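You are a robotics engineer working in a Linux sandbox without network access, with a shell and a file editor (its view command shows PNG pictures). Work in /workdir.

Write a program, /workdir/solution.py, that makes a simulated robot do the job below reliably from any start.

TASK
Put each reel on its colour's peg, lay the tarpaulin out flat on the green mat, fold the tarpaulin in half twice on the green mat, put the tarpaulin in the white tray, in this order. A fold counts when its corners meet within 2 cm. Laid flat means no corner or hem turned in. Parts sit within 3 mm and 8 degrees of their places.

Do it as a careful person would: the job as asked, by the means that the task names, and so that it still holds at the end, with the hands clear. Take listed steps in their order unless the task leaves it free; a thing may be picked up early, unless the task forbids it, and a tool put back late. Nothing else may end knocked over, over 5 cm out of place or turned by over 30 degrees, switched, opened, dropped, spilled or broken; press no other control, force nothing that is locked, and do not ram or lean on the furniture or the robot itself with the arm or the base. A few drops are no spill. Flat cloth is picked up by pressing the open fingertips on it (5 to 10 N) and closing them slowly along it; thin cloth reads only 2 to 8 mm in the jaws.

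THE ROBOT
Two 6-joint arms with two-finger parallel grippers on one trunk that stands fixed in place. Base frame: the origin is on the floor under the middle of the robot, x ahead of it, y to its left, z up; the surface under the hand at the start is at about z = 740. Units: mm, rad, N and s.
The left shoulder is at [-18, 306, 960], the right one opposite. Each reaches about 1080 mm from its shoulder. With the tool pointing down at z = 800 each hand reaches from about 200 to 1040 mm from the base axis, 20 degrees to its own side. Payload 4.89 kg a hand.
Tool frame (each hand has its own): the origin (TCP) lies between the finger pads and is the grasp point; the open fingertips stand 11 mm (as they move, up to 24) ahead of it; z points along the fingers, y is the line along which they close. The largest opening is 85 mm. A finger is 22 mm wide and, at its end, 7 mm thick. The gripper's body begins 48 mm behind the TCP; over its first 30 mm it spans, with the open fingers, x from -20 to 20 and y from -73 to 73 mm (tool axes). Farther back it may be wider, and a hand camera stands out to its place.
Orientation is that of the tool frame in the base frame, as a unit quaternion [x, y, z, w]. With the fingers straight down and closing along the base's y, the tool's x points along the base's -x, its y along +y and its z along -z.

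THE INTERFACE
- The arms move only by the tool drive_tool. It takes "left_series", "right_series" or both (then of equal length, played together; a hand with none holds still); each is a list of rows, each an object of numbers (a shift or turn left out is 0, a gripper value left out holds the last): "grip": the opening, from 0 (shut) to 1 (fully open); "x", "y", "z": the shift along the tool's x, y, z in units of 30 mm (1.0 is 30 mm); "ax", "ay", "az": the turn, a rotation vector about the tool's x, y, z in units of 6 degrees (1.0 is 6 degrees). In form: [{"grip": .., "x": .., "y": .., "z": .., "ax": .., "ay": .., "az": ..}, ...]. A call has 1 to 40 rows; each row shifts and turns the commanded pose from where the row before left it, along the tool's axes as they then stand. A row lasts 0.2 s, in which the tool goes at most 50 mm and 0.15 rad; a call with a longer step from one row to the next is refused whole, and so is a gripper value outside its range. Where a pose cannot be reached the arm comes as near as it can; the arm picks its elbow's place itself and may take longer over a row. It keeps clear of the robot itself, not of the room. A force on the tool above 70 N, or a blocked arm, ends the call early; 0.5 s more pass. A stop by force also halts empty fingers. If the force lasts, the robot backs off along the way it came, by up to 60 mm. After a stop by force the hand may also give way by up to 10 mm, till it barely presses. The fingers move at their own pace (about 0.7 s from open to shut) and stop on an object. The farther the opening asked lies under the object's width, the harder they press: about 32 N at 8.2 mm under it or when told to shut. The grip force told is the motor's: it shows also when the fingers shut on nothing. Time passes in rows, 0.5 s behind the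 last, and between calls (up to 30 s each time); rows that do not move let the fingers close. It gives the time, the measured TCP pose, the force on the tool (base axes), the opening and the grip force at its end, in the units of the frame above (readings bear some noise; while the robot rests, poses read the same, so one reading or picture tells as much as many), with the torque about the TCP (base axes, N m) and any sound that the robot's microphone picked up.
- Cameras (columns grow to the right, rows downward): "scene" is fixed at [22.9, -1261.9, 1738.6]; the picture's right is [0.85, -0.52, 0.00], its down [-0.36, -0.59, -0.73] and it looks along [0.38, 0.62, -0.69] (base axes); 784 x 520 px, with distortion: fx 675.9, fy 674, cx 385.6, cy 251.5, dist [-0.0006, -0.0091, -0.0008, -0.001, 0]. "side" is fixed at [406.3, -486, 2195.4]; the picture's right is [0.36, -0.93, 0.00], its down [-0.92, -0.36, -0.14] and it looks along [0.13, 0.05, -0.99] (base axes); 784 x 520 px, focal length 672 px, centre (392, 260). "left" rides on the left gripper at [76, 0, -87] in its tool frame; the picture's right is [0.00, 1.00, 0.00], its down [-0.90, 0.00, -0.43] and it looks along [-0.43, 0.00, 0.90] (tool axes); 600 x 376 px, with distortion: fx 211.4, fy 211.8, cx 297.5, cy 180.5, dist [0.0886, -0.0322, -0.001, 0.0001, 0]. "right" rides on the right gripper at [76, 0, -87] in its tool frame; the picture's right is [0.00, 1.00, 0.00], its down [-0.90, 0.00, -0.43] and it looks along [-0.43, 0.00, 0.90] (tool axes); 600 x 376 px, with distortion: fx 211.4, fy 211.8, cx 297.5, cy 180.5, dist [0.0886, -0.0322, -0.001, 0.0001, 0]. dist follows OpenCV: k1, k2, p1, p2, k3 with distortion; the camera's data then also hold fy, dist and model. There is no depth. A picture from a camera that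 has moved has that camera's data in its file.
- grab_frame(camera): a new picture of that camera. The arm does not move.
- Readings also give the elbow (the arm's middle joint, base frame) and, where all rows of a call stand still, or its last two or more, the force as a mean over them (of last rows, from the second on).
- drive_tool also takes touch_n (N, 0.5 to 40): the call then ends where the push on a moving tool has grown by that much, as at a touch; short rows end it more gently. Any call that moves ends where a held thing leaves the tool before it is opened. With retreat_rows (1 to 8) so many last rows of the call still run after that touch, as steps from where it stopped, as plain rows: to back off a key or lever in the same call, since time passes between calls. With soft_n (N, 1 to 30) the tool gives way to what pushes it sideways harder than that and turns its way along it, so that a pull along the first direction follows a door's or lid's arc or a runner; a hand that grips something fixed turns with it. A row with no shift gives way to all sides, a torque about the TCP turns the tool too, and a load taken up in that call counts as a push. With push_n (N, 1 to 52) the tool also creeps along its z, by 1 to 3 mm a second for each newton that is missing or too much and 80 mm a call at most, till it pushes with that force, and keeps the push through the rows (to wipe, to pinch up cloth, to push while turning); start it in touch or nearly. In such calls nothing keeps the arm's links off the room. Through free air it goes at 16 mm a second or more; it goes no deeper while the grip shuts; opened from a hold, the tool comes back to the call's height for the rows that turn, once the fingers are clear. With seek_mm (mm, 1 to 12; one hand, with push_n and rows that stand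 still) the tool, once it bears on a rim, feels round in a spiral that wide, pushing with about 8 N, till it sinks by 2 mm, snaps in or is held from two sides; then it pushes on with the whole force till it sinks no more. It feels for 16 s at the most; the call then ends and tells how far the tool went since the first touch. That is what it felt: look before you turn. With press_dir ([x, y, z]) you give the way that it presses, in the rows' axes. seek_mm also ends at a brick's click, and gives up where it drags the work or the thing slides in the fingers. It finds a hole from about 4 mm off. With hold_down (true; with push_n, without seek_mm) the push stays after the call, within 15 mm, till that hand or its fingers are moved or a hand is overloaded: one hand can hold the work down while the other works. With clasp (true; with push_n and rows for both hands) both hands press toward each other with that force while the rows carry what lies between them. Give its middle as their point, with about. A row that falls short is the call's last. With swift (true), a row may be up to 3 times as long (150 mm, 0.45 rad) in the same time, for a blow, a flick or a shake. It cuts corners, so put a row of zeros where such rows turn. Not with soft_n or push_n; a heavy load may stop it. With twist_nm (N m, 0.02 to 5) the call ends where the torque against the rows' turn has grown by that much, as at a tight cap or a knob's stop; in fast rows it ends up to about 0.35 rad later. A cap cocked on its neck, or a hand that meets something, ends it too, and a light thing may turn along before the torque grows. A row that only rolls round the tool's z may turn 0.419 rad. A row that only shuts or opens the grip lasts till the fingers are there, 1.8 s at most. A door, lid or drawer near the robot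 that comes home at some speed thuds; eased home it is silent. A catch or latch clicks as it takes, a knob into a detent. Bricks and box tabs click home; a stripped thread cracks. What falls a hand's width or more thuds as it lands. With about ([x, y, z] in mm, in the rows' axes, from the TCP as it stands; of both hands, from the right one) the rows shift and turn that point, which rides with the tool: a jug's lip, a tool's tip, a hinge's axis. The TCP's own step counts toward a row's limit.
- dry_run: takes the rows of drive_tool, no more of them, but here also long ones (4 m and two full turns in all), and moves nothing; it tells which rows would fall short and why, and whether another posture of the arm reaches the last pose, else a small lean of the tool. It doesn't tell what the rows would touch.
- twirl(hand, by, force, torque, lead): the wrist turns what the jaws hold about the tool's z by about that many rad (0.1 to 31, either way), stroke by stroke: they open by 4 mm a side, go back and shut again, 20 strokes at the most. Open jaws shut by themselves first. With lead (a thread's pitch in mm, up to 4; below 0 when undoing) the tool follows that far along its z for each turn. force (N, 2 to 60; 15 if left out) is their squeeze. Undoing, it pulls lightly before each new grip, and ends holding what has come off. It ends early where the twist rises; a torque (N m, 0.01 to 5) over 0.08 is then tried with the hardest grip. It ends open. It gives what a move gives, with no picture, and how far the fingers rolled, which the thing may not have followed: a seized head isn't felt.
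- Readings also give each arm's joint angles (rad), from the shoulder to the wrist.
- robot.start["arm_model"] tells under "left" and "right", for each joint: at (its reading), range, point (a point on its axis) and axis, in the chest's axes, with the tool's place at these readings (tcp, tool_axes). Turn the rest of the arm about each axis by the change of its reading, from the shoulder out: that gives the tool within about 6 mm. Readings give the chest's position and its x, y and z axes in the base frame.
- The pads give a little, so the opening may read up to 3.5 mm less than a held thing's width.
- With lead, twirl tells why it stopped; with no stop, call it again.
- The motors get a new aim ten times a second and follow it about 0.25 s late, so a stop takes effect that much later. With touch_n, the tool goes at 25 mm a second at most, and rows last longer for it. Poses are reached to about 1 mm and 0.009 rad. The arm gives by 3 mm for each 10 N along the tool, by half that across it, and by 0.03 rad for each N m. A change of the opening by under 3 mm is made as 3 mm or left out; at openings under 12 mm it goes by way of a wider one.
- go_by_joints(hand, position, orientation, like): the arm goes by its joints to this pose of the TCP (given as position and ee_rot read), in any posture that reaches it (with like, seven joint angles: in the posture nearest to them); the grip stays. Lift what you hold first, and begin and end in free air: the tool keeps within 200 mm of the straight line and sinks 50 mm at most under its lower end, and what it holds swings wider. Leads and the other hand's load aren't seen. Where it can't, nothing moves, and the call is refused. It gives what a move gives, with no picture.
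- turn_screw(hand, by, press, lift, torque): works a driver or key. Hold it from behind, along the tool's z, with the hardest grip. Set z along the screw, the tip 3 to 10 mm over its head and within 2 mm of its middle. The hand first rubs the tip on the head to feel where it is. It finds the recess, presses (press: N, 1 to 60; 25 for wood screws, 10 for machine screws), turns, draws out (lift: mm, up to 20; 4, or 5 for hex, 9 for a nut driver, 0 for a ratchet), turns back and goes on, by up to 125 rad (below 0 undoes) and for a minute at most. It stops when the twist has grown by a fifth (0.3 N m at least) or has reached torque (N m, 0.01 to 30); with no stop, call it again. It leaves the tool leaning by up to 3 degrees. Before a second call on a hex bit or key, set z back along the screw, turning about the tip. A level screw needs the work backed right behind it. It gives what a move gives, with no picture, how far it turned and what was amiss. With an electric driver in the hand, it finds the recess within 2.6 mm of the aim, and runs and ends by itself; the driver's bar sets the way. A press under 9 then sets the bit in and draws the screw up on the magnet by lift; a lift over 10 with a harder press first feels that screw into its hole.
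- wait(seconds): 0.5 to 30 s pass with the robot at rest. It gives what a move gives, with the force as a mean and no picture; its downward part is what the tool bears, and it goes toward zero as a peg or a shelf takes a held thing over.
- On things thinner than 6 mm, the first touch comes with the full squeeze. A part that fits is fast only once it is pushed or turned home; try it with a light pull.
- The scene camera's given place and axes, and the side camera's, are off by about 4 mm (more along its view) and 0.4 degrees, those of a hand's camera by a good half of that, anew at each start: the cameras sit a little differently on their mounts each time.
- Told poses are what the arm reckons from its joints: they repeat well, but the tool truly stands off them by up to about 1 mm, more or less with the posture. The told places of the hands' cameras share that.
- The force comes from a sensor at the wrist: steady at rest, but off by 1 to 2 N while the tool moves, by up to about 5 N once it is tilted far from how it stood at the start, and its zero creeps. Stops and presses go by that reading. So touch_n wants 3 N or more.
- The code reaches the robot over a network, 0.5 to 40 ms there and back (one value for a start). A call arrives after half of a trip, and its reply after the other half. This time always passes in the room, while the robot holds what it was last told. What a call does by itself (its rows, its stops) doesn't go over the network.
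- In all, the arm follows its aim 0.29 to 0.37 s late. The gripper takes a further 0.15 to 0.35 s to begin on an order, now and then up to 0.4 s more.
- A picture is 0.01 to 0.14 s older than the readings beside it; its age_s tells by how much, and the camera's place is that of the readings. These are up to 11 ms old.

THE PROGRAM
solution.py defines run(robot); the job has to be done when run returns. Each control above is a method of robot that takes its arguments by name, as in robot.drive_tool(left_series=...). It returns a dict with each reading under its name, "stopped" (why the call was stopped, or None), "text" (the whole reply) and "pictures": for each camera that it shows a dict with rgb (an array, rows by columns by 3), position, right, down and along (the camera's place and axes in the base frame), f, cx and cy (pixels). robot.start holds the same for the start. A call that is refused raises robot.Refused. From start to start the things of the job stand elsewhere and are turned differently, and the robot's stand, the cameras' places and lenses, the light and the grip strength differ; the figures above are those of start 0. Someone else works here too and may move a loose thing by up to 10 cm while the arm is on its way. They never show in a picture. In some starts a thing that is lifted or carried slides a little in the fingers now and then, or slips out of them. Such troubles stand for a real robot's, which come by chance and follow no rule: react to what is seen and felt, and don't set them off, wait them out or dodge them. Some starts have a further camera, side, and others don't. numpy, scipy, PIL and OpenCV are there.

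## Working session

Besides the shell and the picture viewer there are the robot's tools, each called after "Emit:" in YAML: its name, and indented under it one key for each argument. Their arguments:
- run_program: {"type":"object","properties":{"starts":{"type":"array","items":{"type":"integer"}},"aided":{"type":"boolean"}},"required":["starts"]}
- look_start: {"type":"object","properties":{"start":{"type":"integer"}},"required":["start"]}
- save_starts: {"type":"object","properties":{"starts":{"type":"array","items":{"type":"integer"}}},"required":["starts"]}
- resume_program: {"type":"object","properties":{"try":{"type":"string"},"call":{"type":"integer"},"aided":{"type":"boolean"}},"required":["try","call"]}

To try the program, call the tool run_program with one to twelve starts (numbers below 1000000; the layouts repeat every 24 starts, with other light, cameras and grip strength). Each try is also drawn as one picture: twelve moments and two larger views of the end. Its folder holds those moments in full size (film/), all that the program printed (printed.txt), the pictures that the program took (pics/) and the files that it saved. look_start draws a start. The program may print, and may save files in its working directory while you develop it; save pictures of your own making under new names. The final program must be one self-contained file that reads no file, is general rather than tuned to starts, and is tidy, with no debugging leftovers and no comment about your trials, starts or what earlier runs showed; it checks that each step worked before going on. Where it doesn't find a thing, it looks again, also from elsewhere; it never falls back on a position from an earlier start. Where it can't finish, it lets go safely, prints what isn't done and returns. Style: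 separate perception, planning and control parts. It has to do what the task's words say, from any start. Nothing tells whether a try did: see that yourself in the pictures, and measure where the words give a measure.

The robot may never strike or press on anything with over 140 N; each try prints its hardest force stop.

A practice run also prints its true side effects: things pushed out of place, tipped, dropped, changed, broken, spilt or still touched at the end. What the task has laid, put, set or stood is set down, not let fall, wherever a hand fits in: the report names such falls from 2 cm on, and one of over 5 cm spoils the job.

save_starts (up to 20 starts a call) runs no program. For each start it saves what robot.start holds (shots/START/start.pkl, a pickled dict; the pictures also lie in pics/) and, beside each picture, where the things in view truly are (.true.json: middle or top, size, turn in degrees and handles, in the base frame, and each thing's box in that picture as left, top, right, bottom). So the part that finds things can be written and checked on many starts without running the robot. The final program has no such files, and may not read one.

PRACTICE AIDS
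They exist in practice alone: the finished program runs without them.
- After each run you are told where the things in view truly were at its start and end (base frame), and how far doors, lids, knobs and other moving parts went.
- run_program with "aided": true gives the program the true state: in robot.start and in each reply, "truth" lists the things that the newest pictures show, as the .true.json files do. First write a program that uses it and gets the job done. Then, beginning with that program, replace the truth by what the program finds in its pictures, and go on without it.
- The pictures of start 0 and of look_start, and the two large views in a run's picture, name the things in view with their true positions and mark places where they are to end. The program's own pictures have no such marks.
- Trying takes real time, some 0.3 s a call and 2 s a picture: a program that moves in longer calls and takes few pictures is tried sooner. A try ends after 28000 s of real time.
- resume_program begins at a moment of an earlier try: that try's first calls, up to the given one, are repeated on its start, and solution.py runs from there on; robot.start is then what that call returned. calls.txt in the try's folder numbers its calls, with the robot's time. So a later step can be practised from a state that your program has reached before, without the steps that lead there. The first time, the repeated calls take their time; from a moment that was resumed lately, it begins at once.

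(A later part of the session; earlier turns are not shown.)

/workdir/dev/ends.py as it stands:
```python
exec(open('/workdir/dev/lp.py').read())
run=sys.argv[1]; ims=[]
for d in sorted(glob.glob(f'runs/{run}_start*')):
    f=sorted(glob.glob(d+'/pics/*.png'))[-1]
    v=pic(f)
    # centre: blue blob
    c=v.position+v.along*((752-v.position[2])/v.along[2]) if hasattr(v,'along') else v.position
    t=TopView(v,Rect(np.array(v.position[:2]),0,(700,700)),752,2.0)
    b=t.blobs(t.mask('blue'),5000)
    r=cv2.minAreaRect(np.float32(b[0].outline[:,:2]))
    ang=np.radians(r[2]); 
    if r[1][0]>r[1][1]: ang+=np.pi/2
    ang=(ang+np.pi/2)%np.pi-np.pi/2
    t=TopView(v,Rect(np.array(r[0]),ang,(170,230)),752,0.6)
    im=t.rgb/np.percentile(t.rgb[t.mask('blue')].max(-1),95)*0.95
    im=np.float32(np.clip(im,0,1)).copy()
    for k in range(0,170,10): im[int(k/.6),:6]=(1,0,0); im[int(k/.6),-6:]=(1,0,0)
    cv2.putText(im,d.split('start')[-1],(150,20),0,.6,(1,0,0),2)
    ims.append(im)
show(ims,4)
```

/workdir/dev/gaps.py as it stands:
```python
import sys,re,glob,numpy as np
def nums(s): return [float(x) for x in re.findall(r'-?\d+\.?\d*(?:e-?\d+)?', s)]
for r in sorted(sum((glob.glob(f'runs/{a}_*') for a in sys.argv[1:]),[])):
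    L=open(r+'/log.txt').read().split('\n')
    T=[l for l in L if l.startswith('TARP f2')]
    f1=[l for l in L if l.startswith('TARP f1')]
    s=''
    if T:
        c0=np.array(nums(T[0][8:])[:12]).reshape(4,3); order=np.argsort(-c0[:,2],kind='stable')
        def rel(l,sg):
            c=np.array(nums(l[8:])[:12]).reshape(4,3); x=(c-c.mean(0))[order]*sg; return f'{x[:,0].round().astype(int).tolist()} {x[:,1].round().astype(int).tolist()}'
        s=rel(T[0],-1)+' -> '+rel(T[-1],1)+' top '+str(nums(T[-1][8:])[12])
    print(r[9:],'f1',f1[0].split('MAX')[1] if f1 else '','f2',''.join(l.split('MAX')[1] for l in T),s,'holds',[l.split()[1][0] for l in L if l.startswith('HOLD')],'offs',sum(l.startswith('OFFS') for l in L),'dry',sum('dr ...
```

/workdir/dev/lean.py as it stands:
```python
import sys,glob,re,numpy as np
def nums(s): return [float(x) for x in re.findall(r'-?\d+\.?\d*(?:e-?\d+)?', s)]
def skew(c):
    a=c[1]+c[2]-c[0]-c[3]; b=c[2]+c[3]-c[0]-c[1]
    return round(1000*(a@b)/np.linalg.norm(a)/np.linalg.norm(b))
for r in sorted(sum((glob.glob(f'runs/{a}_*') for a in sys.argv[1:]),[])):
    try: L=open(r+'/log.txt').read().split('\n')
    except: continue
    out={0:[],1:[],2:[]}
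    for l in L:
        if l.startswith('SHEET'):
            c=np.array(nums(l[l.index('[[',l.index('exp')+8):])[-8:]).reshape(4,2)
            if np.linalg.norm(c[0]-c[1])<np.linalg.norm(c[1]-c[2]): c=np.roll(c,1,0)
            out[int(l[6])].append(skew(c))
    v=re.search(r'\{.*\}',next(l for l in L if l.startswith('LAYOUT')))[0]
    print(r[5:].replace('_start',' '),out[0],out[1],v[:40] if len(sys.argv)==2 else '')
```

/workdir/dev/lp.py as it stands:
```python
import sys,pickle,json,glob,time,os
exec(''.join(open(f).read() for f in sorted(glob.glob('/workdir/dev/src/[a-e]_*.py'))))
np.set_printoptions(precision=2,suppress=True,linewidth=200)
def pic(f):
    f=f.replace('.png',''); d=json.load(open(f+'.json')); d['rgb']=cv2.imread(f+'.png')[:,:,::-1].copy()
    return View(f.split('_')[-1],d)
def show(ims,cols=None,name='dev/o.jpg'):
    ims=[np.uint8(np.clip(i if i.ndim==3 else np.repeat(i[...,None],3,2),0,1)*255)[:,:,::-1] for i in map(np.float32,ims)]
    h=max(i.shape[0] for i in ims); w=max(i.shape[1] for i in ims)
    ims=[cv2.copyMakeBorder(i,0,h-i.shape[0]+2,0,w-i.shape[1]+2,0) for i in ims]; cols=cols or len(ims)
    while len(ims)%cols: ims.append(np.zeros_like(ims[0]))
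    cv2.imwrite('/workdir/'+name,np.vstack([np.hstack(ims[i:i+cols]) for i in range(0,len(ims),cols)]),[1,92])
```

```bash
cd /workdir && sed -n 1,330p dev/src/c_planning.py
```

```text
# ======================================================================
# Planning
# ======================================================================

REEL_OPENING = 50.0
REEL_GRIP = 21.0
REEL_RELEASE = 38.0
REEL_CARRY_Z = PEG_TOP_Z + 10 + REEL_HEIGHT / 2
TIPPING_LEAN = 1.13
SLIDE_OPENING = 42.0
SLIDE_INSET = 34.0
FOLD_OPENING = 42.0
FOLD_INSET = 12.0
FOLD_SKEW = 0.3
TENT_HEIGHT = 50.0
LAY_LEAN = 0.5
LAY_HEIGHT = 7.0
OVERHANG = 25.0
HEM_INSET = 20.0
SCOOP_LEAN = 0.7
SCOOP_DEPTH = 40.0
SCOOP_GAP = 5.0
HEM_LEAN = 0.2
HEM_HEIGHT = 12.0
# How far inside the far corner, ahead and aside, the second fold ends: the lowest corner lies hidden beneath it.
FALL_SHORT = (5.5, -2.5)
# The turn of the hem in the second fold that brings its other end, at the first crease, a little farther ahead.
TWIST = 0.04
HEM_RELEASE = 20.0
BAY_RELEASE = 34.0
HITCH = 130.0
DRAG_LEAN = 0.45
# The way of a drawn corner: along the bay's u and v from its middle, and above the table.
DRAG_MARKS = ((-100, 215, 25), (-50, 135, 50), (-25, 80, 50), (5, 20, 30), (64, -62, 20))

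ReelPlan = namedtuple('ReelPlan', 'hand yaw pick_axes place_axes')
RescuePlan = namedtuple('RescuePlan', 'hand pick lean opening room place yaw')
SlidePlan = namedtuple('SlidePlan', 'paths result')
PinchPlan = namedtuple('PinchPlan', 'spots axes direction track paths result')
Station = namedtuple('Station', 'point angle lean opening', defaults=[0.0])
Grip = namedtuple('Grip', 'aside slant camera_side')
HemPlan = namedtuple('HemPlan', 'grips grasp stations')


class Arm:
    """The inverse kinematics of one arm, elbow up, as spheres that cover its links."""

    UPPER_ARM, FOREARM, WRIST_OFFSET, WRIST, TOOL = 425.0, 392.0, 134.0, 100.0, 242.0
    STRETCH = 803.0
    SHOULDER_ROOM = 166.0
    ROLL = 2.85
    RADII = np.array([64, 55, 55, 65, 65, 50, 48, 62, 60, 60, 45, 38, 38, 28])

    def __init__(self, hand, start):
        self.base = np.array(start['arm_model'][hand]['point'][0]) + start['chest position']
        self.side = 1 if hand == 'left' else -1

    def facing(self, pose):
        """The bearing of the arm's plane."""
        wrist = pose.p - self.TOOL * pose.R[:, 2] - self.base
        return bearing(wrist) + self.side * math.asin(min(1.0, self.WRIST_OFFSET / math.hypot(*wrist[:2])))

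    def links(self, pose, reserve=0.0):
        """Centres of the spheres, or None where the arm cannot take the pose."""
        x, y, z = pose.R.T
        ahead = heading(self.facing(pose))
        outward = self.side * left_of(ahead)
        wrist_axis = unit((z @ ahead) * UP - z[2] * ahead)
        wrist = pose.p - self.TOOL * z
        bend = wrist - self.WRIST * wrist_axis
        end = bend + self.WRIST_OFFSET * outward
        span = length(end - self.base)
        if (apart(end, self.base) < self.SHOULDER_ROOM - 0.1 * (end[2] - self.base[2]) or span > self.STRETCH - reserve
                or x @ wrist_axis > -math.cos(self.ROLL)):
            return None
        slope = math.atan2(end[2] - self.base[2], (end - self.base) @ ahead) + math.acos(
            (span ** 2 + self.UPPER_ARM ** 2 - self.FOREARM ** 2) / (2 * span * self.UPPER_ARM))
        elbow = self.base + self.UPPER_ARM * (math.cos(slope) * ahead + math.sin(slope) * UP)
        upper_arm = [self.base + share * (elbow - self.base) - 138 * outward for share in (0.15, 0.45, 0.72, 1)]
        return np.array([*upper_arm, elbow, (2 * elbow + end) / 3, (elbow + 2 * end) / 3, end, bend, wrist,
                         pose.p - 150 * z, pose.p - 75 * z + 35 * y, pose.p - 75 * z - 35 * y,
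                         pose.p + pose.R @ CAMERA_IN_TOOL])


class Workspace:
    """Where the arms may be: in reach, clear of each other, and short of whatever is behind the tarpaulin."""

    def __init__(self, start, mat, tarp):
        self.arms = {hand: Arm(hand, start) for hand in HANDS}
        self.mat = mat
        self.limit = mat.local(tarp)[1] + 100

    def hands_near(self, point):
        return sorted(HANDS, key=lambda hand: apart(self.arms[hand].base, point))

    def fits(self, hand, poses, reserve=0.0):
        for pose in poses:
            links = self.arms[hand].links(pose, reserve)
            if links is None or np.max(self.mat.local(links)[:, 1] + Arm.RADII) > self.limit - reserve:
                return False
        return True

    def gap(self, poses):
        """The room between the two arms at {hand: pose}."""
        left, right = (self.arms[hand].links(poses[hand], -13) for hand in HANDS)
        if left is None or right is None:
            return math.inf
        return np.min(np.linalg.norm(left[:, None] - right, axis=-1) - Arm.RADII[:, None] - Arm.RADII)

    def routes(self, starts, goals):
        """Straight ways between poses, {hand: poses}, on which no wrist rolls through its stop."""
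        ends = {}
        for hand, goal in goals.items():
            ends[hand] = []
            for pose in (starts[hand], goal):
                yaw, lean = yaw_and_lean(pose.R)
                facing = self.arms[hand].facing(pose)
                ends[hand].append(np.array([*pose.p, facing + wrap(yaw - facing), *lean]))
        parts = max(math.ceil(max(length(b[:3] - a[:3]) / 120, length(b[3:] - a[3:]) / 0.42, 1))
                    for a, b in ends.values())
        return {hand: [Pose(x[:3], pointing(x[3], x[4:])) for x in np.linspace(a, b, parts + 1)[1:]]
                for hand, (a, b) in ends.items()}

    def parking(self, hand, now, other, other_poses):
        """A drawn-in pose, as near to the present one as leaves the other arm room."""
        base = self.arms[hand].base
        options = []
        for swing in np.arange(-0.9, 1.0, 0.15):
            angle = bearing(now.p - base) + swing
            pose = Pose(at_height(base + 410 * heading(angle), TABLE_Z + 300), pointing(angle))
            if abs(angle) < 1.2 and self.fits(hand, [pose]):
                room = min(self.gap({hand: pose, other: theirs}) for theirs in other_poses)
                options.append((min(room, 130) - 20 * abs(swing), pose))
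        return max(options, key=lambda option: option[0])[1] if options else now

    def look_pose(self, hand, point, height, yaw, ahead=0.0):
        """A pose with the camera at this height over point, leaning out or in as far as the reach demands."""
        outward = heading(bearing(point - self.arms[hand].base))
        for lean in sorted(np.arange(-8, 19) * 0.05, key=abs):
            axes = pointing(yaw, lean * outward)
            pose = Pose(point - axes @ (CAMERA_IN_TOOL + [-ahead, 0, height]), axes)
            if pose.p[2] > PEG_TOP_Z + 20 and self.fits(hand, [pose], reserve=5):
                return pose
        return None


def cheapest(options):
    """The plan of the cheapest (cost, plan), or None if there is none."""
    return min(options, key=lambda option: option[0], default=(0, None))[1]


def reel_pose(centre, axes):
    """The pose in which the pads hold the upper part of an upright reel with this centre."""
    return Pose(centre + 3 * UP - 13 * axes[:, 2], axes)


def camera_over(point, pose):
    """The pose shifted level so that its camera is over point."""
    return Pose(at_height(point - pose.R @ CAMERA_IN_TOOL, pose.p[2]), pose.R)


def plan_reel(space, hands, reel, peg, others, tray):
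    """The hand and the tool's axes for taking the reel and for setting it on its peg."""
    def usable(hand, place, axes):
        high = reel_pose(at_height(place, REEL_CARRY_Z), axes)
        low = reel_pose(at_height(place, MAT_Z + REEL_HEIGHT / 2), axes)
        return space.fits(hand, [low, high, camera_over(place, high)], reserve=5)

    def room(yaw):
        fingers = [reel + side * (REEL_OPENING / 2 + 6) * left_of(heading(yaw)) for side in (-1, 1)]
        return min([apart(finger, other) - REEL_RADIUS for finger in fingers for other in others]
                   + [-tray.outline.margin(finger) for finger in fingers] + [40])

    to_reel = math.copysign(1, tray.outline.v @ (reel - peg))
    along_row = [tray.outline.angle + side * math.pi / 2 + slant
                 for slant in (0, 0.3, -0.3, 0.6, -0.6) for side in (to_reel, -to_reel)]
    for lean, hand in itertools.product((0.0, 0.17, 0.34), hands):
        def axes(yaw, lean=lean):
            return pointing(yaw, lean * heading(yaw))
        place = next((yaw for yaw in along_row if usable(hand, peg, axes(yaw))), None)
        if place is None:
            continue
        picks = [place + change for change in np.linspace(-math.pi, math.pi, 25)]
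        picks = [yaw for yaw in picks if room(yaw) > 14 and usable(hand, reel, axes(yaw))]
        if picks:
            pick = max(picks, key=lambda yaw, place=place: room(yaw) - 4 * abs(yaw - place))
            return ReelPlan(hand, pick, axes(pick), axes(place))
    return None


def rescue_pose(centre, yaw, lean=0.0):
    """The pose in which the pads reach a little past the reel's middle; a lean leaves the camera uppermost."""
    axes = pointing(yaw, -lean * heading(yaw))
    return Pose(centre - 16 * axes[:, 2] + 4 * lean * UP, axes)


def past_walls(tray, reel, point):
    """How far point lies past the middle of the tray's outer wall and, for a reel inside, of its divider."""
    distances = [tray.outline.margin(point) - WALL / 2, tray.outline.local(point)[0] + PEGS_TO_TRAY - PEGS_TO_DIVIDER]
    return np.array(distances if tray.outline.margin(reel.centre) > 0 else distances[:1])


def finger_room(tray, reel, columns, centre, yaw, opening):
    """The room between fingers that come down around centre and the walls or the columns, each (place, radius)."""
    reel_past = past_walls(tray, reel, reel.centre)
    rooms = [8]
    for side in (-1, 1):
        finger = Rect(centre + side * (opening / 2 + 4) * left_of(heading(yaw)), yaw, (22, 8))
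        sides = np.sign(np.where(abs(reel_past) < 8, past_walls(tray, reel, finger.centre), reel_past))
        rooms += [np.min(past_walls(tray, reel, corner) * sides) - WALL / 2 for corner in finger.corners()]
        rooms += [length(np.maximum(abs(finger.local(place)) - finger.size / 2, 0)) - radius
                  for place, radius in columns]
    return min(rooms)


def plan_rescue(space, hands, reel, upright, columns, tray, tried):
    """How to take a fallen or far reel from among the columns, and where to put it down.

    The poses that were tried in vain come last.
    """
    z = (TRAY_FLOOR_Z if tray.outline.margin(reel.centre) > 0 else MAT_Z) + REEL_RADIUS
    yaws = reel.angle + np.linspace(0, 2 * math.pi, 24 if upright else 4, endpoint=False)
    picks = []
    for yaw, shift, opening in itertools.product(yaws, np.linspace(-9, 9, 7), (44.0, 34.0)):
        centre = at_height(reel.centre + shift * heading(yaw), z)
        room = finger_room(tray, reel, columns, centre, yaw, opening)
        repeats = sum(apart(pose.p, centre) < 5 and abs(pose.R[:, 1] @ heading(yaw)) < 0.4 for pose in tried)
        if room > -6:
            picks.append((room - 0.2 * abs(shift) + 0.05 * opening - 4 * repeats, centre, yaw, opening, room))
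    picks.sort(key=lambda option: -option[0])
    for lean, (_, centre, yaw, opening, room), hand in itertools.product((0, 0.3, -0.3, 0.6, 0.9), picks, hands):
        pick = rescue_pose(centre, yaw, lean)
        if space.fits(hand, [pick, raised(pick, 60)], reserve=5):
            leans = [lean] if upright or lean else [0, TIPPING_LEAN]
            place = _free_place(space, hand, leans, [place for place, _ in columns])
            if place:
                return RescuePlan(hand, pick, lean, opening, room, *place)
    return None


def plan_nudge(space, hands, reel, columns, tray):
    """Shut fingertips press on a hemmed-in reel and draw it along the tray's walls, the way that is most open."""
    def openness(angle):
        points = [reel.centre + way * heading(angle) for way in (8, 16, 24, 32)]
        return sum(min(REEL_RADIUS, *(abs(past_walls(tray, reel, point)) - WALL / 2),
                       *(apart(point, place) - radius for place, radius in columns)) for point in points)

    angle = max(tray.outline.angle + np.arange(4) * math.pi / 2, key=openness)
    points = [at_height(reel.centre + way * heading(angle), TRAY_RIM_Z) for way in (2, 21)]
    for lean, hand, yaw in itertools.product((0, 0.25, 0.5), hands, (angle, angle + math.pi)):
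        axes = pointing(yaw, lean * heading(bearing(reel.centre - space.arms[hand].base)))
        poses = [tips_at(point - 14 * axes[:, 2], axes) for point in points]
        if space.fits(hand, poses + [raised(poses[0], 62)], reserve=5):
            return SlidePlan({hand: poses}, Rect(np.mean(points, 0), reel.angle, reel.size))
    return None


def _free_place(space, hand, leans, others):
    """The place on the mat and the yaw that give the leaning hand most room."""
    options = []
    for a, b, yaw in itertools.product(range(-120, 41, 40), range(-120, 81, 40), np.radians(range(0, 360, 45))):
        place = space.mat.at(a, b, MAT_Z + REEL_RADIUS)
        body = [place + distance * heading(yaw) for distance in (0, 50, 100)]
        room = min(apart(point, other) for point in body for other in others)
        options.append((min(room, 110, 2 * space.mat.grown(30).margin(body[-1])) - 0.05 * math.hypot(a, b), place, yaw))
    for _, place, yaw in sorted(options, key=lambda option: -option[0]):
        poses = [raised(rescue_pose(place, yaw, lean), height) for height in (60, 0) for lean in leans]
        if space.fits(hand, poses, reserve=15):
            if np.min((space.arms[hand].links(poses[-1])[:, 2] - Arm.RADII)[:-4]) > PEG_TOP_Z + 10:
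                return place, yaw
    return None


def trailing(now, spot, legs):
    """The rectangles that a sheet passes as it trails behind the drawn spot.

    Each leg is (slant, distance): the spot moves at that slant to the line from the sheet's middle.
    """
    hitch = length(spot) + (0.27 * length(now.size)) ** 2 / length(spot)
    slants, steps = np.repeat(np.reshape(legs, (-1, 2)) * [1, 1 / 3], 3, axis=0).T
    swings = steps * np.sin(slants) / hitch
    angles = now.angle + np.cumsum(swings)
    moves = steps * np.exp(1j * (angles - swings / 2 + bearing(spot) + slants))
    centres = complex(*now.at(*spot)[:2]) + np.cumsum(moves) - complex(*spot) * np.exp(1j * angles)
    return [Rect((centre.real, centre.imag), angle, now.size) for centre, angle in zip(centres, angles)]


def _press_paths(space, hand, points, angles):
    """The ways (cost, poses) in which a hand can press on the cloth all along these points.

    Fingertips that trail have their lowest edge in front, which may catch on the mat's rim.
    """
    paths = []
    for lean, quarter in itertools.product((0, 0.2, -0.2, 0.4, -0.4), range(4)):
        yaws = np.array(angles) + quarter * math.pi / 2
        poses = [raised(tips_at(at_height(point, MAT_Z + 2), pointing(yaw, lean * heading(yaw)), SLIDE_OPENING),
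                        11 * abs(lean)) for point, yaw in zip(points, yaws)]
        if space.fits(hand, poses + [raised(poses[0], 62)], reserve=5):
            roll = abs(wrap(yaws[0] - space.arms[hand].facing(poses[0])))
            trail = max(0.0, poses[0].R[:, 2] @ heading(bearing(points[0] - points[-1])))
            paths.append((abs(lean) + 0.01 * roll + 0.5 * trail, poses))
    return sorted(paths, key=lambda path: path[0])


def plan_pull(space, now, goal):
    """One hand presses near the sheet's rim and draws it toward goal; cloth that is pushed or twisted rucks up."""
    start = space.mat.local(now.corners())
    low = np.minimum(start.min(0), -space.mat.size / 2 - (45, 15))
    high = np.maximum(start.max(0), space.mat.size / 2 + (150, 60))

    def misfit(legs, spot, goal):
        corners = np.array([stage.corners() for stage in trailing(now, spot, legs)[2::3]])
        local = space.mat.local(corners)
        beyond = np.maximum(local - high, low - local).clip(0)
        strain = np.sqrt(legs[1::2] + 1) * (0.1 + 0.25 * legs[::2] ** 2)
        return np.concatenate([(corners[-1] - goal.corners()).ravel() / 2, beyond.ravel(), strain])

    options = []
    for shares, flip in itertools.product(itertools.product((-1, 0, 1), repeat=2), (-math.pi, 0, math.pi)):
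        turned = Rect(goal.centre, goal.angle + flip, now.size)
        if any(shares) and abs(turned.angle - now.angle) < 2.2:
            spot = (now.size / 2 - SLIDE_INSET) * shares
            fit = least_squares(misfit, [0, 5] * 3, bounds=([-1.35, 0] * 3, [1.35, 400] * 3), x_scale=[1, 200] * 3,
                                args=(spot, turned), max_nfev=20)
            options.append((fit.cost, spot, [now] + trailing(now, spot, fit.x)))
    plans = []
    for cost, spot, stages in sorted(options, key=lambda option: option[0])[:8]:
        for hand in HANDS:
            paths = _press_paths(space, hand, [stage.at(*spot) for stage in stages], [stage.angle for stage in stages])
            plans += [(cost + 100 * lean, SlidePlan({hand: poses}, stages[-1])) for lean, poses in paths[:1]]
```

```bash
cd /workdir && cat dev/src/d_control.py
```

```text
# ======================================================================
# Control
# ======================================================================

SLIDE_FORCE = 5.0
CLOSING_ROWS = 6
RELEASE_OPENING = 26.0
SHALLOW_GRIP = 14.0
PINCH_FORCE = 7.0
TENSION = 2.5
FREE_STEP = 40.0
CARRY_STEP = 20.0
LAY_STEP = 18.0
LAYER_READING = 0.83


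def rows_along(starts, paths, step, swing=0.141):
    """Rows for drive_tool that take the hands through their poses together, at most step mm and swing rad a row."""
    rows = {hand: [] for hand in paths}
    now = dict(starts)
    for goals in zip(*paths.values()):
        goals = dict(zip(paths, goals))
        spins = {hand: Rotation.from_matrix(now[hand].R.T @ goal.R).as_rotvec() for hand, goal in goals.items()}
        count = max(math.ceil(max(length(goal.p - now[hand].p) / step, length(spins[hand]) / swing, 1))
                    for hand, goal in goals.items())
        for hand, goal in goals.items():
            axes, shift, spin = now[hand].R, (goal.p - now[hand].p) / count, spins[hand] / count
            for _ in range(count):
                values = [*(axes.T @ shift / 30), *(np.degrees(spin) / 6)]
                rows[hand].append(dict(zip(('x', 'y', 'z', 'ax', 'ay', 'az'), map(float, values))))
                axes = axes @ turn(spin)
        now = goals
    return rows


class Rig:
    """The robot's hands and cameras."""

    def __init__(self, robot):
        self.robot = robot
        self.readings = dict(robot.start)
        self.mounts = {}
        self.space = None

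    def pose(self, hand):
        return Pose(np.array(self.readings[f'{hand}_position'], float),
                    Rotation.from_quat(self.readings[f'{hand}_ee_rot']).as_matrix())

    def opening(self, hand):
        return self.readings[f'{hand}_opening']

    def force(self, hand):
        return np.array(self.readings[f'{hand}_force'], float)

    def tips(self, hand):
        pose = self.pose(hand)
        return pose.p + pose.R[:, 2] * finger_length(self.opening(hand))

    def view(self, camera):
        reply = self.robot.grab_frame(camera=camera)
        self.readings.update(reply)
        return View(camera, reply['pictures'][camera]).remounted(self.mounts.get(camera, np.zeros(6)))

    def drive(self, rows, **options):
        """Play the rows; returns why they were stopped, or None."""
        for first in range(0, len(next(iter(rows.values()))), 40):
            series = {f'{hand}_series': part[first:first + 40] for hand, part in rows.items()}
            self.readings.update(self.robot.drive_tool(**series, **options))
            if self.readings['stopped']:
                return self.readings['stopped']
        return None

    def follow(self, paths, step=FREE_STEP, opening=None, **options):
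        rows = rows_along({hand: self.pose(hand) for hand in paths}, paths, step)
        if opening is not None:
            for part in rows.values():
                part[0]['grip'] = opening / FULL_OPENING
        return self.drive(rows, **options)

    def keeps_to(self, paths, step):
        """Follow the paths; returns whether the hands got to their ends, but for the drift of a long way."""
        ends = {hand: path[-1] for hand, path in paths.items()}
        allowed = 8 + 0.04 * self.miss(ends)
        return not self.follow(paths, step) and self.miss(ends) < allowed

    def hold_still(self, hands, rows, **options):
        return self.drive({hand: [{'x': 0.0} for _ in range(rows)] for hand in hands}, **options)

    def grip(self, hands, opening, **options):
        return self.drive({hand: [{'grip': opening / FULL_OPENING}] for hand in hands}, **options)

    def rise(self, hands, opening=None):
        """Straight up till the fingertips are clear of everything on the table."""
        heights = {hand: max(0.0, PEG_TOP_Z + 25 - self.tips(hand)[2]) for hand in hands}
        if max(heights.values()) > 8:
            self.follow({hand: [raised(self.pose(hand), heights[hand])] for hand in hands}, 25, opening)

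    def travel(self, goals, opening=None):
        """Go through free air to {hand: pose}, with the other arm out of the way."""
        routes = self.space.routes({hand: self.pose(hand) for hand in goals}, goals)
        self.make_room(routes)
        if len(goals) == 2 and min(self.space.gap(dict(zip(routes, poses))) for poses in zip(*routes.values())) < 5:
            for hand in goals:
                self.park(hand, [self.pose(other_hand(hand))])
            routes = self.space.routes({hand: self.pose(hand) for hand in goals}, goals)
        laden = opening is None and any(map(self.holds_reel, goals))
        stopped = self.follow(routes, CARRY_STEP if laden else FREE_STEP, opening)
        if not stopped and self.miss(goals) > 4:
            stopped = self.follow({hand: [goal] for hand, goal in goals.items()})
        if stopped or self.miss(goals) > 4:
            raise Failed(stopped or 'a hand did not get to its place')

    def miss(self, goals):
        return max(length(self.pose(hand).p - goal.p) for hand, goal in goals.items())

    def make_room(self, paths, room=50):
        """If only one hand has a path, park the other arm unless it leaves that much room."""
        if len(paths) == 2:
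            return
        (hand, poses), = paths.items()
        other = other_hand(hand)
        idle = self.pose(other)
        if min(self.space.gap({hand: pose, other: idle}) for pose in poses) < room or idle.p[2] < TABLE_Z + 220:
            self.park(other, poses + [self.pose(hand)])

    def park(self, hand, other_poses):
        self.rise([hand])
        now = self.pose(hand)
        goal = self.space.parking(hand, now, other_hand(hand), other_poses)
        self.follow(self.space.routes({hand: now}, {hand: goal}), opening=FULL_OPENING)

    def look(self, hands, point, height, yaw, ahead=0.0):
        """A picture of point from above, by the first of the hands that gets there, or None."""
        for hand in hands:
            pose = self.space.look_pose(hand, point, height, yaw, ahead)
            if pose:
                self.rise(HANDS)
                self.travel({hand: pose}, FULL_OPENING)
                return self.view(hand)
        return None

    def press(self, poses, opening, force):
        """Set the fingertips on what lies at {hand: pose}, and press."""
        self.travel({hand: raised(pose, 62) for hand, pose in poses.items()}, opening)
        if self.follow({hand: [raised(pose, 5)] for hand, pose in poses.items()}, 20):
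            raise Failed('a hand met something on its way down')
        for _ in range(5):
            self.hold_still(poses, 4, push_n=force)
            if all(-self.force(hand) @ pose.R[:, 2] > 0.6 * force for hand, pose in poses.items()):
                return
        raise Failed('the fingertips did not come to bear on anything')

    def slide(self, plan, opening=SLIDE_OPENING):
        self.make_room(plan.paths)
        self.press({hand: poses[0] for hand, poses in plan.paths.items()}, opening, SLIDE_FORCE)
        paths = {hand: [Pose(at_height(pose.p, self.pose(hand).p[2]), pose.R) for pose in poses[1:]]
                 for hand, poses in plan.paths.items()}
        self.follow(paths, 16, push_n=SLIDE_FORCE)
        self.rise(paths)

    def pinch(self, plan):
        """Gather the cloth between the fingers; returns whether every hand holds it."""
        self.press({hand: raised(tips_at(spot, plan.axes[hand], FOLD_OPENING), 11 * abs(plan.axes[hand][2, 0]))
                    for hand, spot in plan.spots.items()}, FOLD_OPENING, PINCH_FORCE)
        openings = np.linspace(FOLD_OPENING, 0, CLOSING_ROWS + 1)[1:]
        rows = [{'grip': float(opening / FULL_OPENING), 'x': 0.001} for opening in openings] + [{'x': 0.0}] * 3
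        self.drive({hand: rows for hand in plan.spots}, push_n=PINCH_FORCE)
        return self.holds_cloth(plan.spots)

    def holds_cloth(self, hands, least=1.2):
        return all(least < self.opening(hand) < 14 for hand in hands)

    def unpinch(self, plan):
        """Spread the gathered cloth out again and let go of it."""
        rows = [{'grip': float(opening / FULL_OPENING), 'x': 0.001}
                for opening in np.linspace(0, FOLD_OPENING, 6)[1:]] + [{'x': 0.0}] * 3
        self.drive({hand: rows for hand in plan.spots}, push_n=SLIDE_FORCE)
        self.rise(plan.spots)

    def tauten(self, spots):
        """Move the hands apart till the cloth between them is taut; returns the shift of each."""
        middle = np.mean(list(spots.values()), 0)
        outward = {hand: unit(spot - middle) for hand, spot in spots.items()}
        starts = {hand: self.pose(hand) for hand in spots}
        shift = 0.0
        while shift < 7 and -np.mean([self.force(hand) @ way for hand, way in outward.items()]) < TENSION:
            shift += 1.0
            self.follow({hand: [Pose(start.p + shift * outward[hand], start.R)] for hand, start in starts.items()})
        return {hand: shift * way for hand, way in outward.items()}

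    def carry(self, paths):
        """Take the held cloth along the paths, with a halt before it comes down; returns whether it is still held.

        If it is not, the hands go back the way they came.
        """
        paths = {hand: [self.pose(hand)] + path for hand, path in paths.items()}
        lead = next(iter(paths))
        points = np.array([pose.p for pose in paths[lead]])
        halt = np.flatnonzero(points[:, 2] > points[:, 2].max() - 5)[-1] + 1
        for part in (slice(1, halt), slice(halt, None)):
            if not (self.keeps_to({hand: path[part] for hand, path in paths.items()}, LAY_STEP)
                    and self.holds_cloth(paths)):
                away = np.linalg.norm(points - self.pose(lead).p, axis=1)
                leg = np.argmin(away[:-1] + away[1:] - np.linalg.norm(np.diff(points, axis=0), axis=1))
                self.follow({hand: path[leg::-1] for hand, path in paths.items()}, LAY_STEP)
                return False
        return True

    def tent(self, plan):
        """Lift the pinched cloth a little and draw it taut; returns the paths for the rest of the track."""
        paths = {hand: track_poses(at_height(self.tips(hand), spot[2]), self.pose(hand).R, plan.direction, plan.track)
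                 for hand, spot in plan.spots.items()}
        if self.follow({hand: path[:1] for hand, path in paths.items()}, LAY_STEP) or not self.holds_cloth(paths):
            return None
        shifts = self.tauten(plan.spots)
        return {hand: [Pose(pose.p + shifts[hand], pose.R) for pose in path[1:]] for hand, path in paths.items()}

    def put_back(self, plan):
        """Lower the pinched cloth to where it was taken, and let go of it."""
        self.follow({hand: [raised(self.pose(hand), MAT_Z + 12 - self.tips(hand)[2])] for hand in plan.spots}, 15)
        self.grip(plan.spots, FOLD_OPENING)
        self.rise(plan.spots)

    def let_slip(self, hands, opening):
        """Open the leaning fingers a little and draw them back, so that the cloth's end sinks flat."""
        self.grip(hands, opening)
        poses = {hand: self.pose(hand) for hand in hands}
        self.follow({hand: [Pose(pose.p - 70 * pose.R[:, 2], pose.R)] for hand, pose in poses.items()}, 12)

    def reaches(self, paths):
        """Whether the hands can keep to the paths, once they are at their beginnings, without meeting the robot."""
        now = {hand: self.pose(hand) for hand in paths}
        routes = self.space.routes(now, {hand: path[0] for hand, path in paths.items()})
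        rows = rows_along(now, {hand: routes[hand] + path[1:] for hand, path in paths.items()}, math.inf, math.inf)
        text = self.robot.dry_run(**{f'{hand}_series': part for hand, part in rows.items()})['text']
        short = [int(numbers.split()[-1]) for numbers in re.findall(r'short: row ([\d, ]*\d)', text)]
        return max(short, default=0) < len(next(iter(routes.values())))

    def take_hem(self, plan, layers):
        """Scoop up the hem that juts out over the table's edge; returns whether so many layers are held."""
        stations = scoop(plan.grasp)
        self.rise(HANDS)
        self.travel({hand: path[0] for hand, path in hem_paths(plan.grips, stations).items()}, FULL_OPENING)
        for part, step in ((stations[1:3], 15), (stations[3:], 8)):
            if not self.keeps_to(hem_paths(plan.grips, part), step):
                raise Failed('a hand did not get under the hem')
        self.work_jaws(plan.grips, closing(plan.grasp)[1:])
        return self.holds_cloth(plan.grips, layers * LAYER_READING)

    def leave_hem(self, plan):
        """Undo take_hem."""
        self.work_jaws(plan.grips, closing(plan.grasp)[-2::-1])
        self.follow(hem_paths(plan.grips, scoop(plan.grasp)[-2::-1]), 15)

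    def lay_hem(self, plan):
        """Open the jaws over the lower fingers and draw these out nearly level, so that no layer falls short."""
        end = plan.stations[-1]
        self.work_jaws(plan.grips, [end._replace(opening=BAY_RELEASE * share) for share in (0.4, 0.7, 1)])
        away = [Station(end.point - back * heading(end.angle) + height * UP, end.angle, end.lean, BAY_RELEASE)
                for back, height in ((32, 2), (60, 45))]
        self.follow(hem_paths(plan.grips, away), 12)

    def work_jaws(self, grips, stations):
        rows = rows_along({hand: self.pose(hand) for hand in grips}, hem_paths(grips, stations), 20)
        for part in rows.values():
            for row, station in zip(part, stations):
                row['grip'] = station.opening / FULL_OPENING
            part += [{'x': 0.0}] * 2
        self.drive(rows)

    def take_reel(self, hand, pose, opening=REEL_OPENING, spare=3.0):
        """Come down on the reel, grip it and lift it; a touch may stop the hand up to spare mm short of pose."""
        lift = REEL_CARRY_Z - MAT_Z - REEL_HEIGHT / 2
        self.travel({hand: raised(pose, lift)}, opening)
        self.follow({hand: [pose]}, 12, touch_n=8)
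        short = self.pose(hand).p[2] - pose.p[2]
        if short < spare:
            self.grip([hand], REEL_GRIP)
        gripped = self.holds_reel(hand)
        if not gripped:
            self.grip([hand], opening)
        if self.follow({hand: [raised(pose, lift + short)]}, 20) or not self.holds_reel(hand):
            raise Failed('it slipped out of the fingers' if gripped else 'the fingers missed it')

    def holds_reel(self, hand):
        return REEL_HEIGHT - 2.5 < self.opening(hand) < 2 * REEL_RADIUS + 3

    def holds_reel_by_its_ends(self, hand):
        return self.opening(hand) < REEL_HEIGHT + 1

    def seat_reel(self, hand, pose):
        """Lower the reel over the peg, feeling for it if need be; returns whether it went all the way down."""
        above = Pose(at_height(pose.p, self.pose(hand).p[2]), pose.R)
        self.travel({hand: above})
        self.follow({hand: [above]})
        for attempt in range(4):
            self.follow({hand: [raised(pose, -3)]}, 5, touch_n=4 + attempt)
            left = self.pose(hand).p[2] - pose.p[2]
            if left < 4 or not self.holds_reel(hand):
                return left < 4
            if attempt == 1 and left > PEG_TOP_Z - TRAY_FLOOR_Z - 4:
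                self.hold_still([hand], 3, push_n=6, seek_mm=4, press_dir=list(-pose.R[2]))
        return False

    def set_down(self, hand, pose=None):
        """Lower what the hand holds, over pose if one is given, till it touches; let go and rise."""
        if pose:
            self.travel({hand: Pose(at_height(pose.p, self.pose(hand).p[2]), pose.R)})
            self.follow({hand: [raised(pose, SHALLOW_GRIP + 6)]}, 15)
        self.follow({hand: [raised(self.pose(hand), MAT_Z - self.tips(hand)[2])]}, 6, touch_n=3)
        self.grip([hand], REEL_RELEASE + 6)
        self.rise([hand])


def other_hand(hand):
    return HANDS[1 - HANDS.index(hand)]
```

```bash
cd /workdir && sed -n 330,440p dev/src/c_planning.py; cat dev/t50.py; grep -n "def find_sheet" -A48 dev/src/b_perception.py
```

```text
            plans += [(cost + 100 * lean, SlidePlan({hand: poses}, stages[-1])) for lean, poses in paths[:1]]
    return cheapest(plans)


def slack(corners, size):
    """How much each side falls short of its length, as [axis][side]."""
    return np.array([[size[0] - apart(corners[0], corners[1]), size[0] - apart(corners[3], corners[2])],
                     [size[1] - apart(corners[0], corners[3]), size[1] - apart(corners[1], corners[2])]])


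def plan_stretch(space, sheet, size, axis):
    """Two hands press near opposite hems and draw the slack out of the sheet, along the side that has most."""
    first, second = slack(sheet.corners, size)[axis].clip(0.1)
    ends = sheet.corners[[[0, 3], [1, 2]] if axis == 0 else [[0, 1], [3, 2]]]
    for share in np.clip(1.5 * (second - first) / (second + first), -1, 1) * np.array([1, 0.6, 0.3, 0]):
        weight = 0.5 + share * (0.5 - SLIDE_INSET / size[1 - axis])
        hems = [at_height((1 - weight) * one + weight * other, 0) for one, other in ends]
        outward = unit(hems[1] - hems[0])
        travel = max(0.0, size[axis] - apart(*hems)) / 2 + 3
        lines = [[hem + side * outward * distance for distance in (-SLIDE_INSET + 6, -SLIDE_INSET + 6 + travel)]
                 for hem, side in zip(hems, (-1, 1))]
        pairs = [(left[0] + right[0], left[1], right[1]) for order in (lines, lines[::-1])
                 for left, right in itertools.product(*(_press_paths(space, hand, line, [sheet.rect.angle] * 2)
                                                        for hand, line in zip(HANDS, order)))]
        for _, *paths in sorted(pairs, key=lambda pair: pair[0]):
            if all(space.gap(dict(zip(HANDS, poses))) > 15 for poses in zip(*paths)):
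                return SlidePlan(dict(zip(HANDS, paths)), Rect(sheet.rect.centre, sheet.rect.angle, size))
    return None


def track_poses(spot, axes, direction, track):
    """Poses of shut fingers along a track of (advance, height, lean), the fingertips trailing."""
    return [tips_at(spot + advance * direction + height * UP, tilt(-lean * direction) @ axes)
            for advance, height, lean in track]


def fold_line(sheet):
    """The two places to pinch, so that the corners meet when the sheet hangs from them, and half its length."""
    corners = sheet.corners
    first, second = (corners[0] + corners[3]) / 2, (corners[1] + corners[2]) / 2
    middle, across = (first + second) / 2, (corners[3] - corners[0] + corners[2] - corners[1]) / 2
    along = -left_of(unit(across))
    along = unit(along + FOLD_SKEW * (unit(second - first) - along))
    reach, aside = Rect(middle, bearing(along), (0, 0)).local(sheet.outline).T
    spots = []
    for end, inward in ((first, 1), (second, -1)):
        hem = reach[(abs(aside) < 25) & (abs(reach - (end - middle) @ along) < 30)]
        edge = np.median(hem) if len(hem) else (end - middle) @ along
        spots.append(at_height(middle + along * (edge + inward * FOLD_INSET), MAT_Z + 1))
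    return spots, length(across) / 2


def lower_layer_shift(sheet, direction):
    """Which way the lower half of a skewed sheet will stick out, once it is folded and laid down along direction."""
    corners = sheet.corners
    across = corners[3] - corners[0] + corners[2] - corners[1]
    crease = unit(corners[1] - corners[0] + corners[2] - corners[3])
    return crease * (across @ crease) * math.copysign(0.5, across @ direction)


def hang_and_lay(hang, end):
    """The track that lifts a sheet till it hangs, and draws it flat with a shallow touchdown."""
    landing = [(0, hang + 16, 0), (18, hang + 2, 0), (62, hang - 16, 0), (98, hang - 40, 0),
               (58 + hang, LAY_HEIGHT, LAY_LEAN)]
    start = end - landing[-1][0]
    return [(0, TENT_HEIGHT, 0), (0, hang + 20, 0)] + [(start + way, height, lean) for way, height, lean in landing]


def fold_plans(space, sheet, reserve=0.0):
    """The ways, best first, in which two hands pinch the fold's ends, lift the sheet and lay its halves down."""
    spots, half = fold_line(sheet)
    along = unit(spots[1] - spots[0])
    middle = (spots[0] + spots[1]) / 2
    weak = space.arms[space.hands_near(middle)[1]]
    directions = sorted((left_of(along), -left_of(along)), key=lambda way: way @ (middle - weak.base))
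    left_first = apart(spots[0], weak.base) < apart(spots[1], weak.base)
    spots = dict(zip(HANDS, spots if left_first == (weak.side > 0) else spots[::-1]))
    plans = []
    for direction, share in itertools.product(directions, (0.65, 0.8, 0.9, 1.0, 1.1)):
        track = hang_and_lay(half - FOLD_OPENING / 2, share * half - FOLD_OPENING / 2)
        result = Rect(middle + (share - 0.5) * half * direction, bearing(direction),
                      (half, apart(*spots.values()) + 2 * FOLD_INSET))
        if space.mat.margin(result.corners()) < reserve / 2:
            continue
        options = {hand: _fold_holds(space, hand, spot, unit(middle - spot), direction, track, reserve)
                   for hand, spot in spots.items()}
        for left, right in sorted(itertools.product(*options.values()), key=lambda pair: pair[0][0] + pair[1][0]):
            costs, axes, paths = (dict(zip(HANDS, pair)) for pair in zip(left, right))
            if all(space.gap(dict(zip(HANDS, poses))) > 12 + reserve / 2 for poses in zip(*paths.values())):
                plan = PinchPlan(spots, axes, direction, track, paths, result)
                plans.append((sum(costs.values()) + 0.01 * share, plan))
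                break
    return [plan for _, plan in sorted(plans, key=lambda option: option[0])]


def _fold_holds(space, hand, spot, inward, direction, track, reserve):
    """The ways (cost, axes, poses) in which one hand can follow the track, leaning along the fold."""
    holds = []
    for flip, lean in itertools.product((0, 1), np.arange(-0.3, 0.51, 0.05)):
        axes = pointing(bearing(inward) + flip * math.pi, lean * inward)
        poses = track_poses(spot, axes, direction, [(0, 0, 0), track[1], track[2], track[-1]])
        if space.fits(hand, poses, reserve):
            holds.append((lean ** 2 + 0.01 * flip, axes, poses))
    return holds


def place_for_fold(space, now):
    """The place, well inside the mat and toward the farther arm, at which both hands can fold the sheet."""
    weak = space.arms[space.hands_near(space.mat.centre)[1]].base
    places = []
    for quarter, a, b in itertools.product(range(-2, 2), range(-60, 61, 6), range(-96, 97, 12)):
exec(open('/workdir/dev/lp.py').read())
import re
src=open('dev/src/c_planning.py').read()
i=src.index('def place_for_fold'); j=src.index('def plan_shift')
exec(src[i:j].replace('def place_for_fold(space, now)','def pff(space, now, sense)').replace('+ 5 * rotation','- 40 * sense * rotation'))
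i=src.index('def plan_pull'); j=src.index('def slack')
exec(src[i:j].replace('(-math.pi, 0, math.pi)','(0,)'))
from multiprocessing import Pool
def one(k):
    st=pickle.load(open(f'shots/{k}/start.pkl','rb'))
    T=json.load(open(sorted(glob.glob(f'shots/{k}/pics/*scene.true.json'))[0]))
    T=T['things'] if isinstance(T,dict) else T
    t=next(x for x in T if x['name']=='tarpaulin'); c=np.array(t['own_corners'],float)
    found=find_mat([View(cam,p) for cam,p in st['pictures'].items()])
    sp=Workspace(st,*found); mat=sp.mat
    c=c[np.argsort(mat.local(c)[:,1])[:2]]; c=c[np.argsort(-mat.local(c)[:,0])]; c[:,2]=0
    inward=left_of(unit(c[0]-c[1])); rect=Rect((c[0]+c[1]+inward*270)/2,bearing(inward),TARP_SIZE)
    weak=sp.arms[sp.hands_near(mat.centre)[1]].base
    s=f'{k} start {mat.local(rect.centre).round()} {math.degrees(wrap(rect.angle-mat.angle)):.0f} weakv {mat.local(weak)[1]:.0f}'
    for sense in (1,):
        pl=pff(sp,rect,sense); p=pl and plan_pull(sp,rect,pl)
        if not p: s+=' | none'; continue
        (h,q),=p.paths.items()
        s+=f' | rot {math.degrees(pl.angle-rect.angle):.0f} {h[0]} spot {mat.local(q[0].p).round()} umin {min(mat.local(x.p)[0] for x in q):.0f} err {np.linalg.norm(p.result.corners()-pl.corners(),axis=1).max():.0f} marg {mat.margin(p.result.corners()):.0f} path {[mat.local(x.p).round().astype(int).tolist() for x in q[::3]]} lean {np.degrees(np.arccos(-q[0].R[2,2])):.0f}'
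    return s
ks=[k for k in range(24) if os.path.exists(f'shots/{k}/start.pkl')]
with Pool(6) as P:
    for s in P.map(one,ks): print(s)
344:def find_sheet(view, expected, z):
345-    """The tarpaulin near the expected rectangle, with its axes named as those of that rectangle."""
346-    top = TopView(view, expected.grown(170), z)
347-    patches = top.blobs(top.mask('blue'), 6000, gap=5, speck=0)
348-    if not patches:
349-        return None
350-    outline = patches[0].outline
351-    rect = Rect.around(outline).facing(expected.u)
352-    corners = np.array([corner_of(outline, heading(rect.angle + (2 * k - 3) * math.pi / 4)) for k in range(4)])
353-    return sheet_with(corners, outline)
354-
355-
356-def sheet_with(corners, outline):
357-    along_u = (corners[1] + corners[2] - corners[0] - corners[3]) / 2
358-    along_v = (corners[2] + corners[3] - corners[0] - corners[1]) / 2
359-    rect = Rect(corners.mean(0), bearing(along_u - left_of(along_v)), (length(along_u), length(along_v)))
360-    return Sheet(rect, corners, outline)
361-
362-
363-def straightened(sheet, lengths):
364-    """The sheet as it would lie if its near hem did not droop, with the right and the left side of these lengths."""
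365-    corners = sheet.corners.copy()
366-    for near, far, side in zip((0, 3), (1, 2), lengths):
367-        corners[near] = corners[far] + unit(corners[near] - corners[far]) * side
368-    return sheet_with(corners, sheet.outline)
369-
370-
371-def sheet_facing(sheet, direction):
372-    """The same sheet, with its axes and corners renamed so that u is nearest to direction."""
373-    rect = sheet.rect.facing(direction)
374-    quarters = round((rect.angle - sheet.rect.angle) / (math.pi / 2))
375-    return sheet._replace(rect=rect, corners=np.roll(sheet.corners, -quarters, axis=0))
376-
377-
378-def find_corner(view, guess, outward):
379-    """The corner of the tarpaulin that lies near guess beside the shut fingers, or None."""
380-    top = TopView(view.past_fingertips(), Rect(guess, 0.0, (130, 130)), guess[2], 0.7)
381-    patches = top.blobs(top.mask('blue'), 500, gap=3, speck=0)
382-    corner = corner_of(patches[0].outline, outward) if patches else None
383-    return corner if patches and apart(corner, guess) < 45 else None
384-
385-
386-def find_crease(view, held, side):
387-    """Where along u the cloth that hangs from the fingertips at held will crease, seen at this side; or None."""
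388-    top = TopView(view.past_fingertips(), Rect(held.at(-70, 0), held.angle, (220, 140)), MAT_Z + 8, 0.7)
389-    patches = top.blobs(top.mask('blue'), 500, gap=3, speck=0)
390-    beside = [ahead for patch in patches[:1] for ahead, aside in held.local(patch.outline) if 0 < side * aside < 15]
391-    return min(beside) + BULGE if beside else None
392-
```

```bash
cd /workdir && python3 dev/gaps.py 072; python3 dev/lean.py 072; python3 dev/ends.py 072; cat dev/v_turn.py
```

```text
start2425 f1  8.8 f2  11.0 9.4 11.9 15.2 [0, 0, -2, 4] [5, -1, 0, -4] -> [0, -3, -2, 5] [7, -2, 0, -6] top 765.0 holds ['T', 'T'] offs 1 dry 4 ['Done.']
start2426 f1  12.4 f2  12.2 11.9 11.8 15.3 [-1, -1, -3, 4] [6, -2, 0, -4] -> [-2, -2, -6, 10] [6, -2, 0, -4] top 773.0 holds ['T', 'T'] offs 2 dry 4 ['Done.']
start2427 f1  12.5 f2  12.7 12.7 15.3 16.4 [-1, 3, -6, 4] [6, 1, -1, -5] -> [-2, 0, -6, 9] [7, 0, -2, -5] top 766.0 holds ['T', 'T'] offs 1 dry 4 ['Done.']
start2428 f1  10.5 f2  11.4 10.5 12.3 14.3 [1, 3, -6, 3] [6, -1, 0, -4] -> [-1, 1, -7, 7] [7, -1, -1, -4] top 769.0 holds ['T', 'T'] offs 2 dry 4 ['Done.']
start2430 f1  9.6 f2  10.5 9.2 9.9 12.7 [1, 2, -6, 3] [4, -3, 2, -3] -> [1, 1, -7, 5] [5, -2, 1, -3] top 772.0 holds ['T', 'T'] offs 2 dry 4 ['Done.']
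start2431 f1  f2   holds [] offs 0 dry 0 ['Stopped: it does not lie flat on the mat.', 'Not done: laying the tarpaulin out; the firs']
start2432 f1  10.0 f2  13.6 12.4 13.1 17.9 [0, 1, -4, 4] [6, 0, -1, -6] -> [-3, -2, -5, 10] [7, 0, -1, -5] top 766.0 holds ['T', 'T'] offs 3 dry 4 ['Done.']
start2433 f1  11.4 f2  8.8 8.8 9.4 14.9 [1, 2, -5, 3] [4, -2, 0, -2] -> [0, -1, -6, 8] [5, -2, 1, -4] top 769.0 holds ['T', 'T'] offs 2 dry 4 ['Done.']
start972 f1  11.0 f2  9.3 10.6 10.3 12.0 [-2, 0, -4, 4] [-1, 1, 2, -2] -> [2, 4, 2, -6] [0, 2, 4, -4] top 762.0 holds ['T', 'T'] offs 1 dry 4 ['Done.']
start979 f1  9.4 f2  11.9 11.9 12.7 13.9 [0, 0, -4, 4] [5, -3, 2, -5] -> [0, -2, -4, 4] [7, -3, 1, -6] top 770.0 holds ['T', 'T'] offs 2 dry 4 ['Done.']
072 2425 [16] [42, 52, 61] {'SECOND': -1}
072 2426 [32, 26] [41, 50, 56] {'SECOND': 1, 'TWIST': 0.03, 'FALL_SHORT
072 2427 [23] [30, 43, 49] {'SECOND': -1, 'TWIST': 0.03, 'FALL_SHOR
072 2428 [33] [44, 65, 64] {'SECOND': 1}
072 2430 [35] [46, 53, 66] {'SECOND': 1, 'TWIST': 0.03, 'FALL_SHORT
072 2431 [11, 85, 135, 82, 72, 77, 67, 71, 28, 31, 32, 34, 30] [] {'SECOND': -1, 'TWIST': 0.03, 'FALL_SHOR
072 2432 [31] [38, 56, 63] {'SECOND': 1}
072 2433 [20, 28, 34] [47, 60, 76] {'SECOND': -1}
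072 972 [24] [-61, -37, -33] {'SECOND': 1}
072 979 [38] [38, 62, 69] {'SECOND': -1, 'TWIST': 0.03, 'FALL_SHOR
import os as _os
def variant(k):
    n = int(_os.getcwd().split('start')[1])
    v = {'SECOND': (1, -1)[n % 2]}
    if n // 2 % 2: v.update(TWIST=0.03, FALL_SHORT=(6.5, -1.0))
    return v
```

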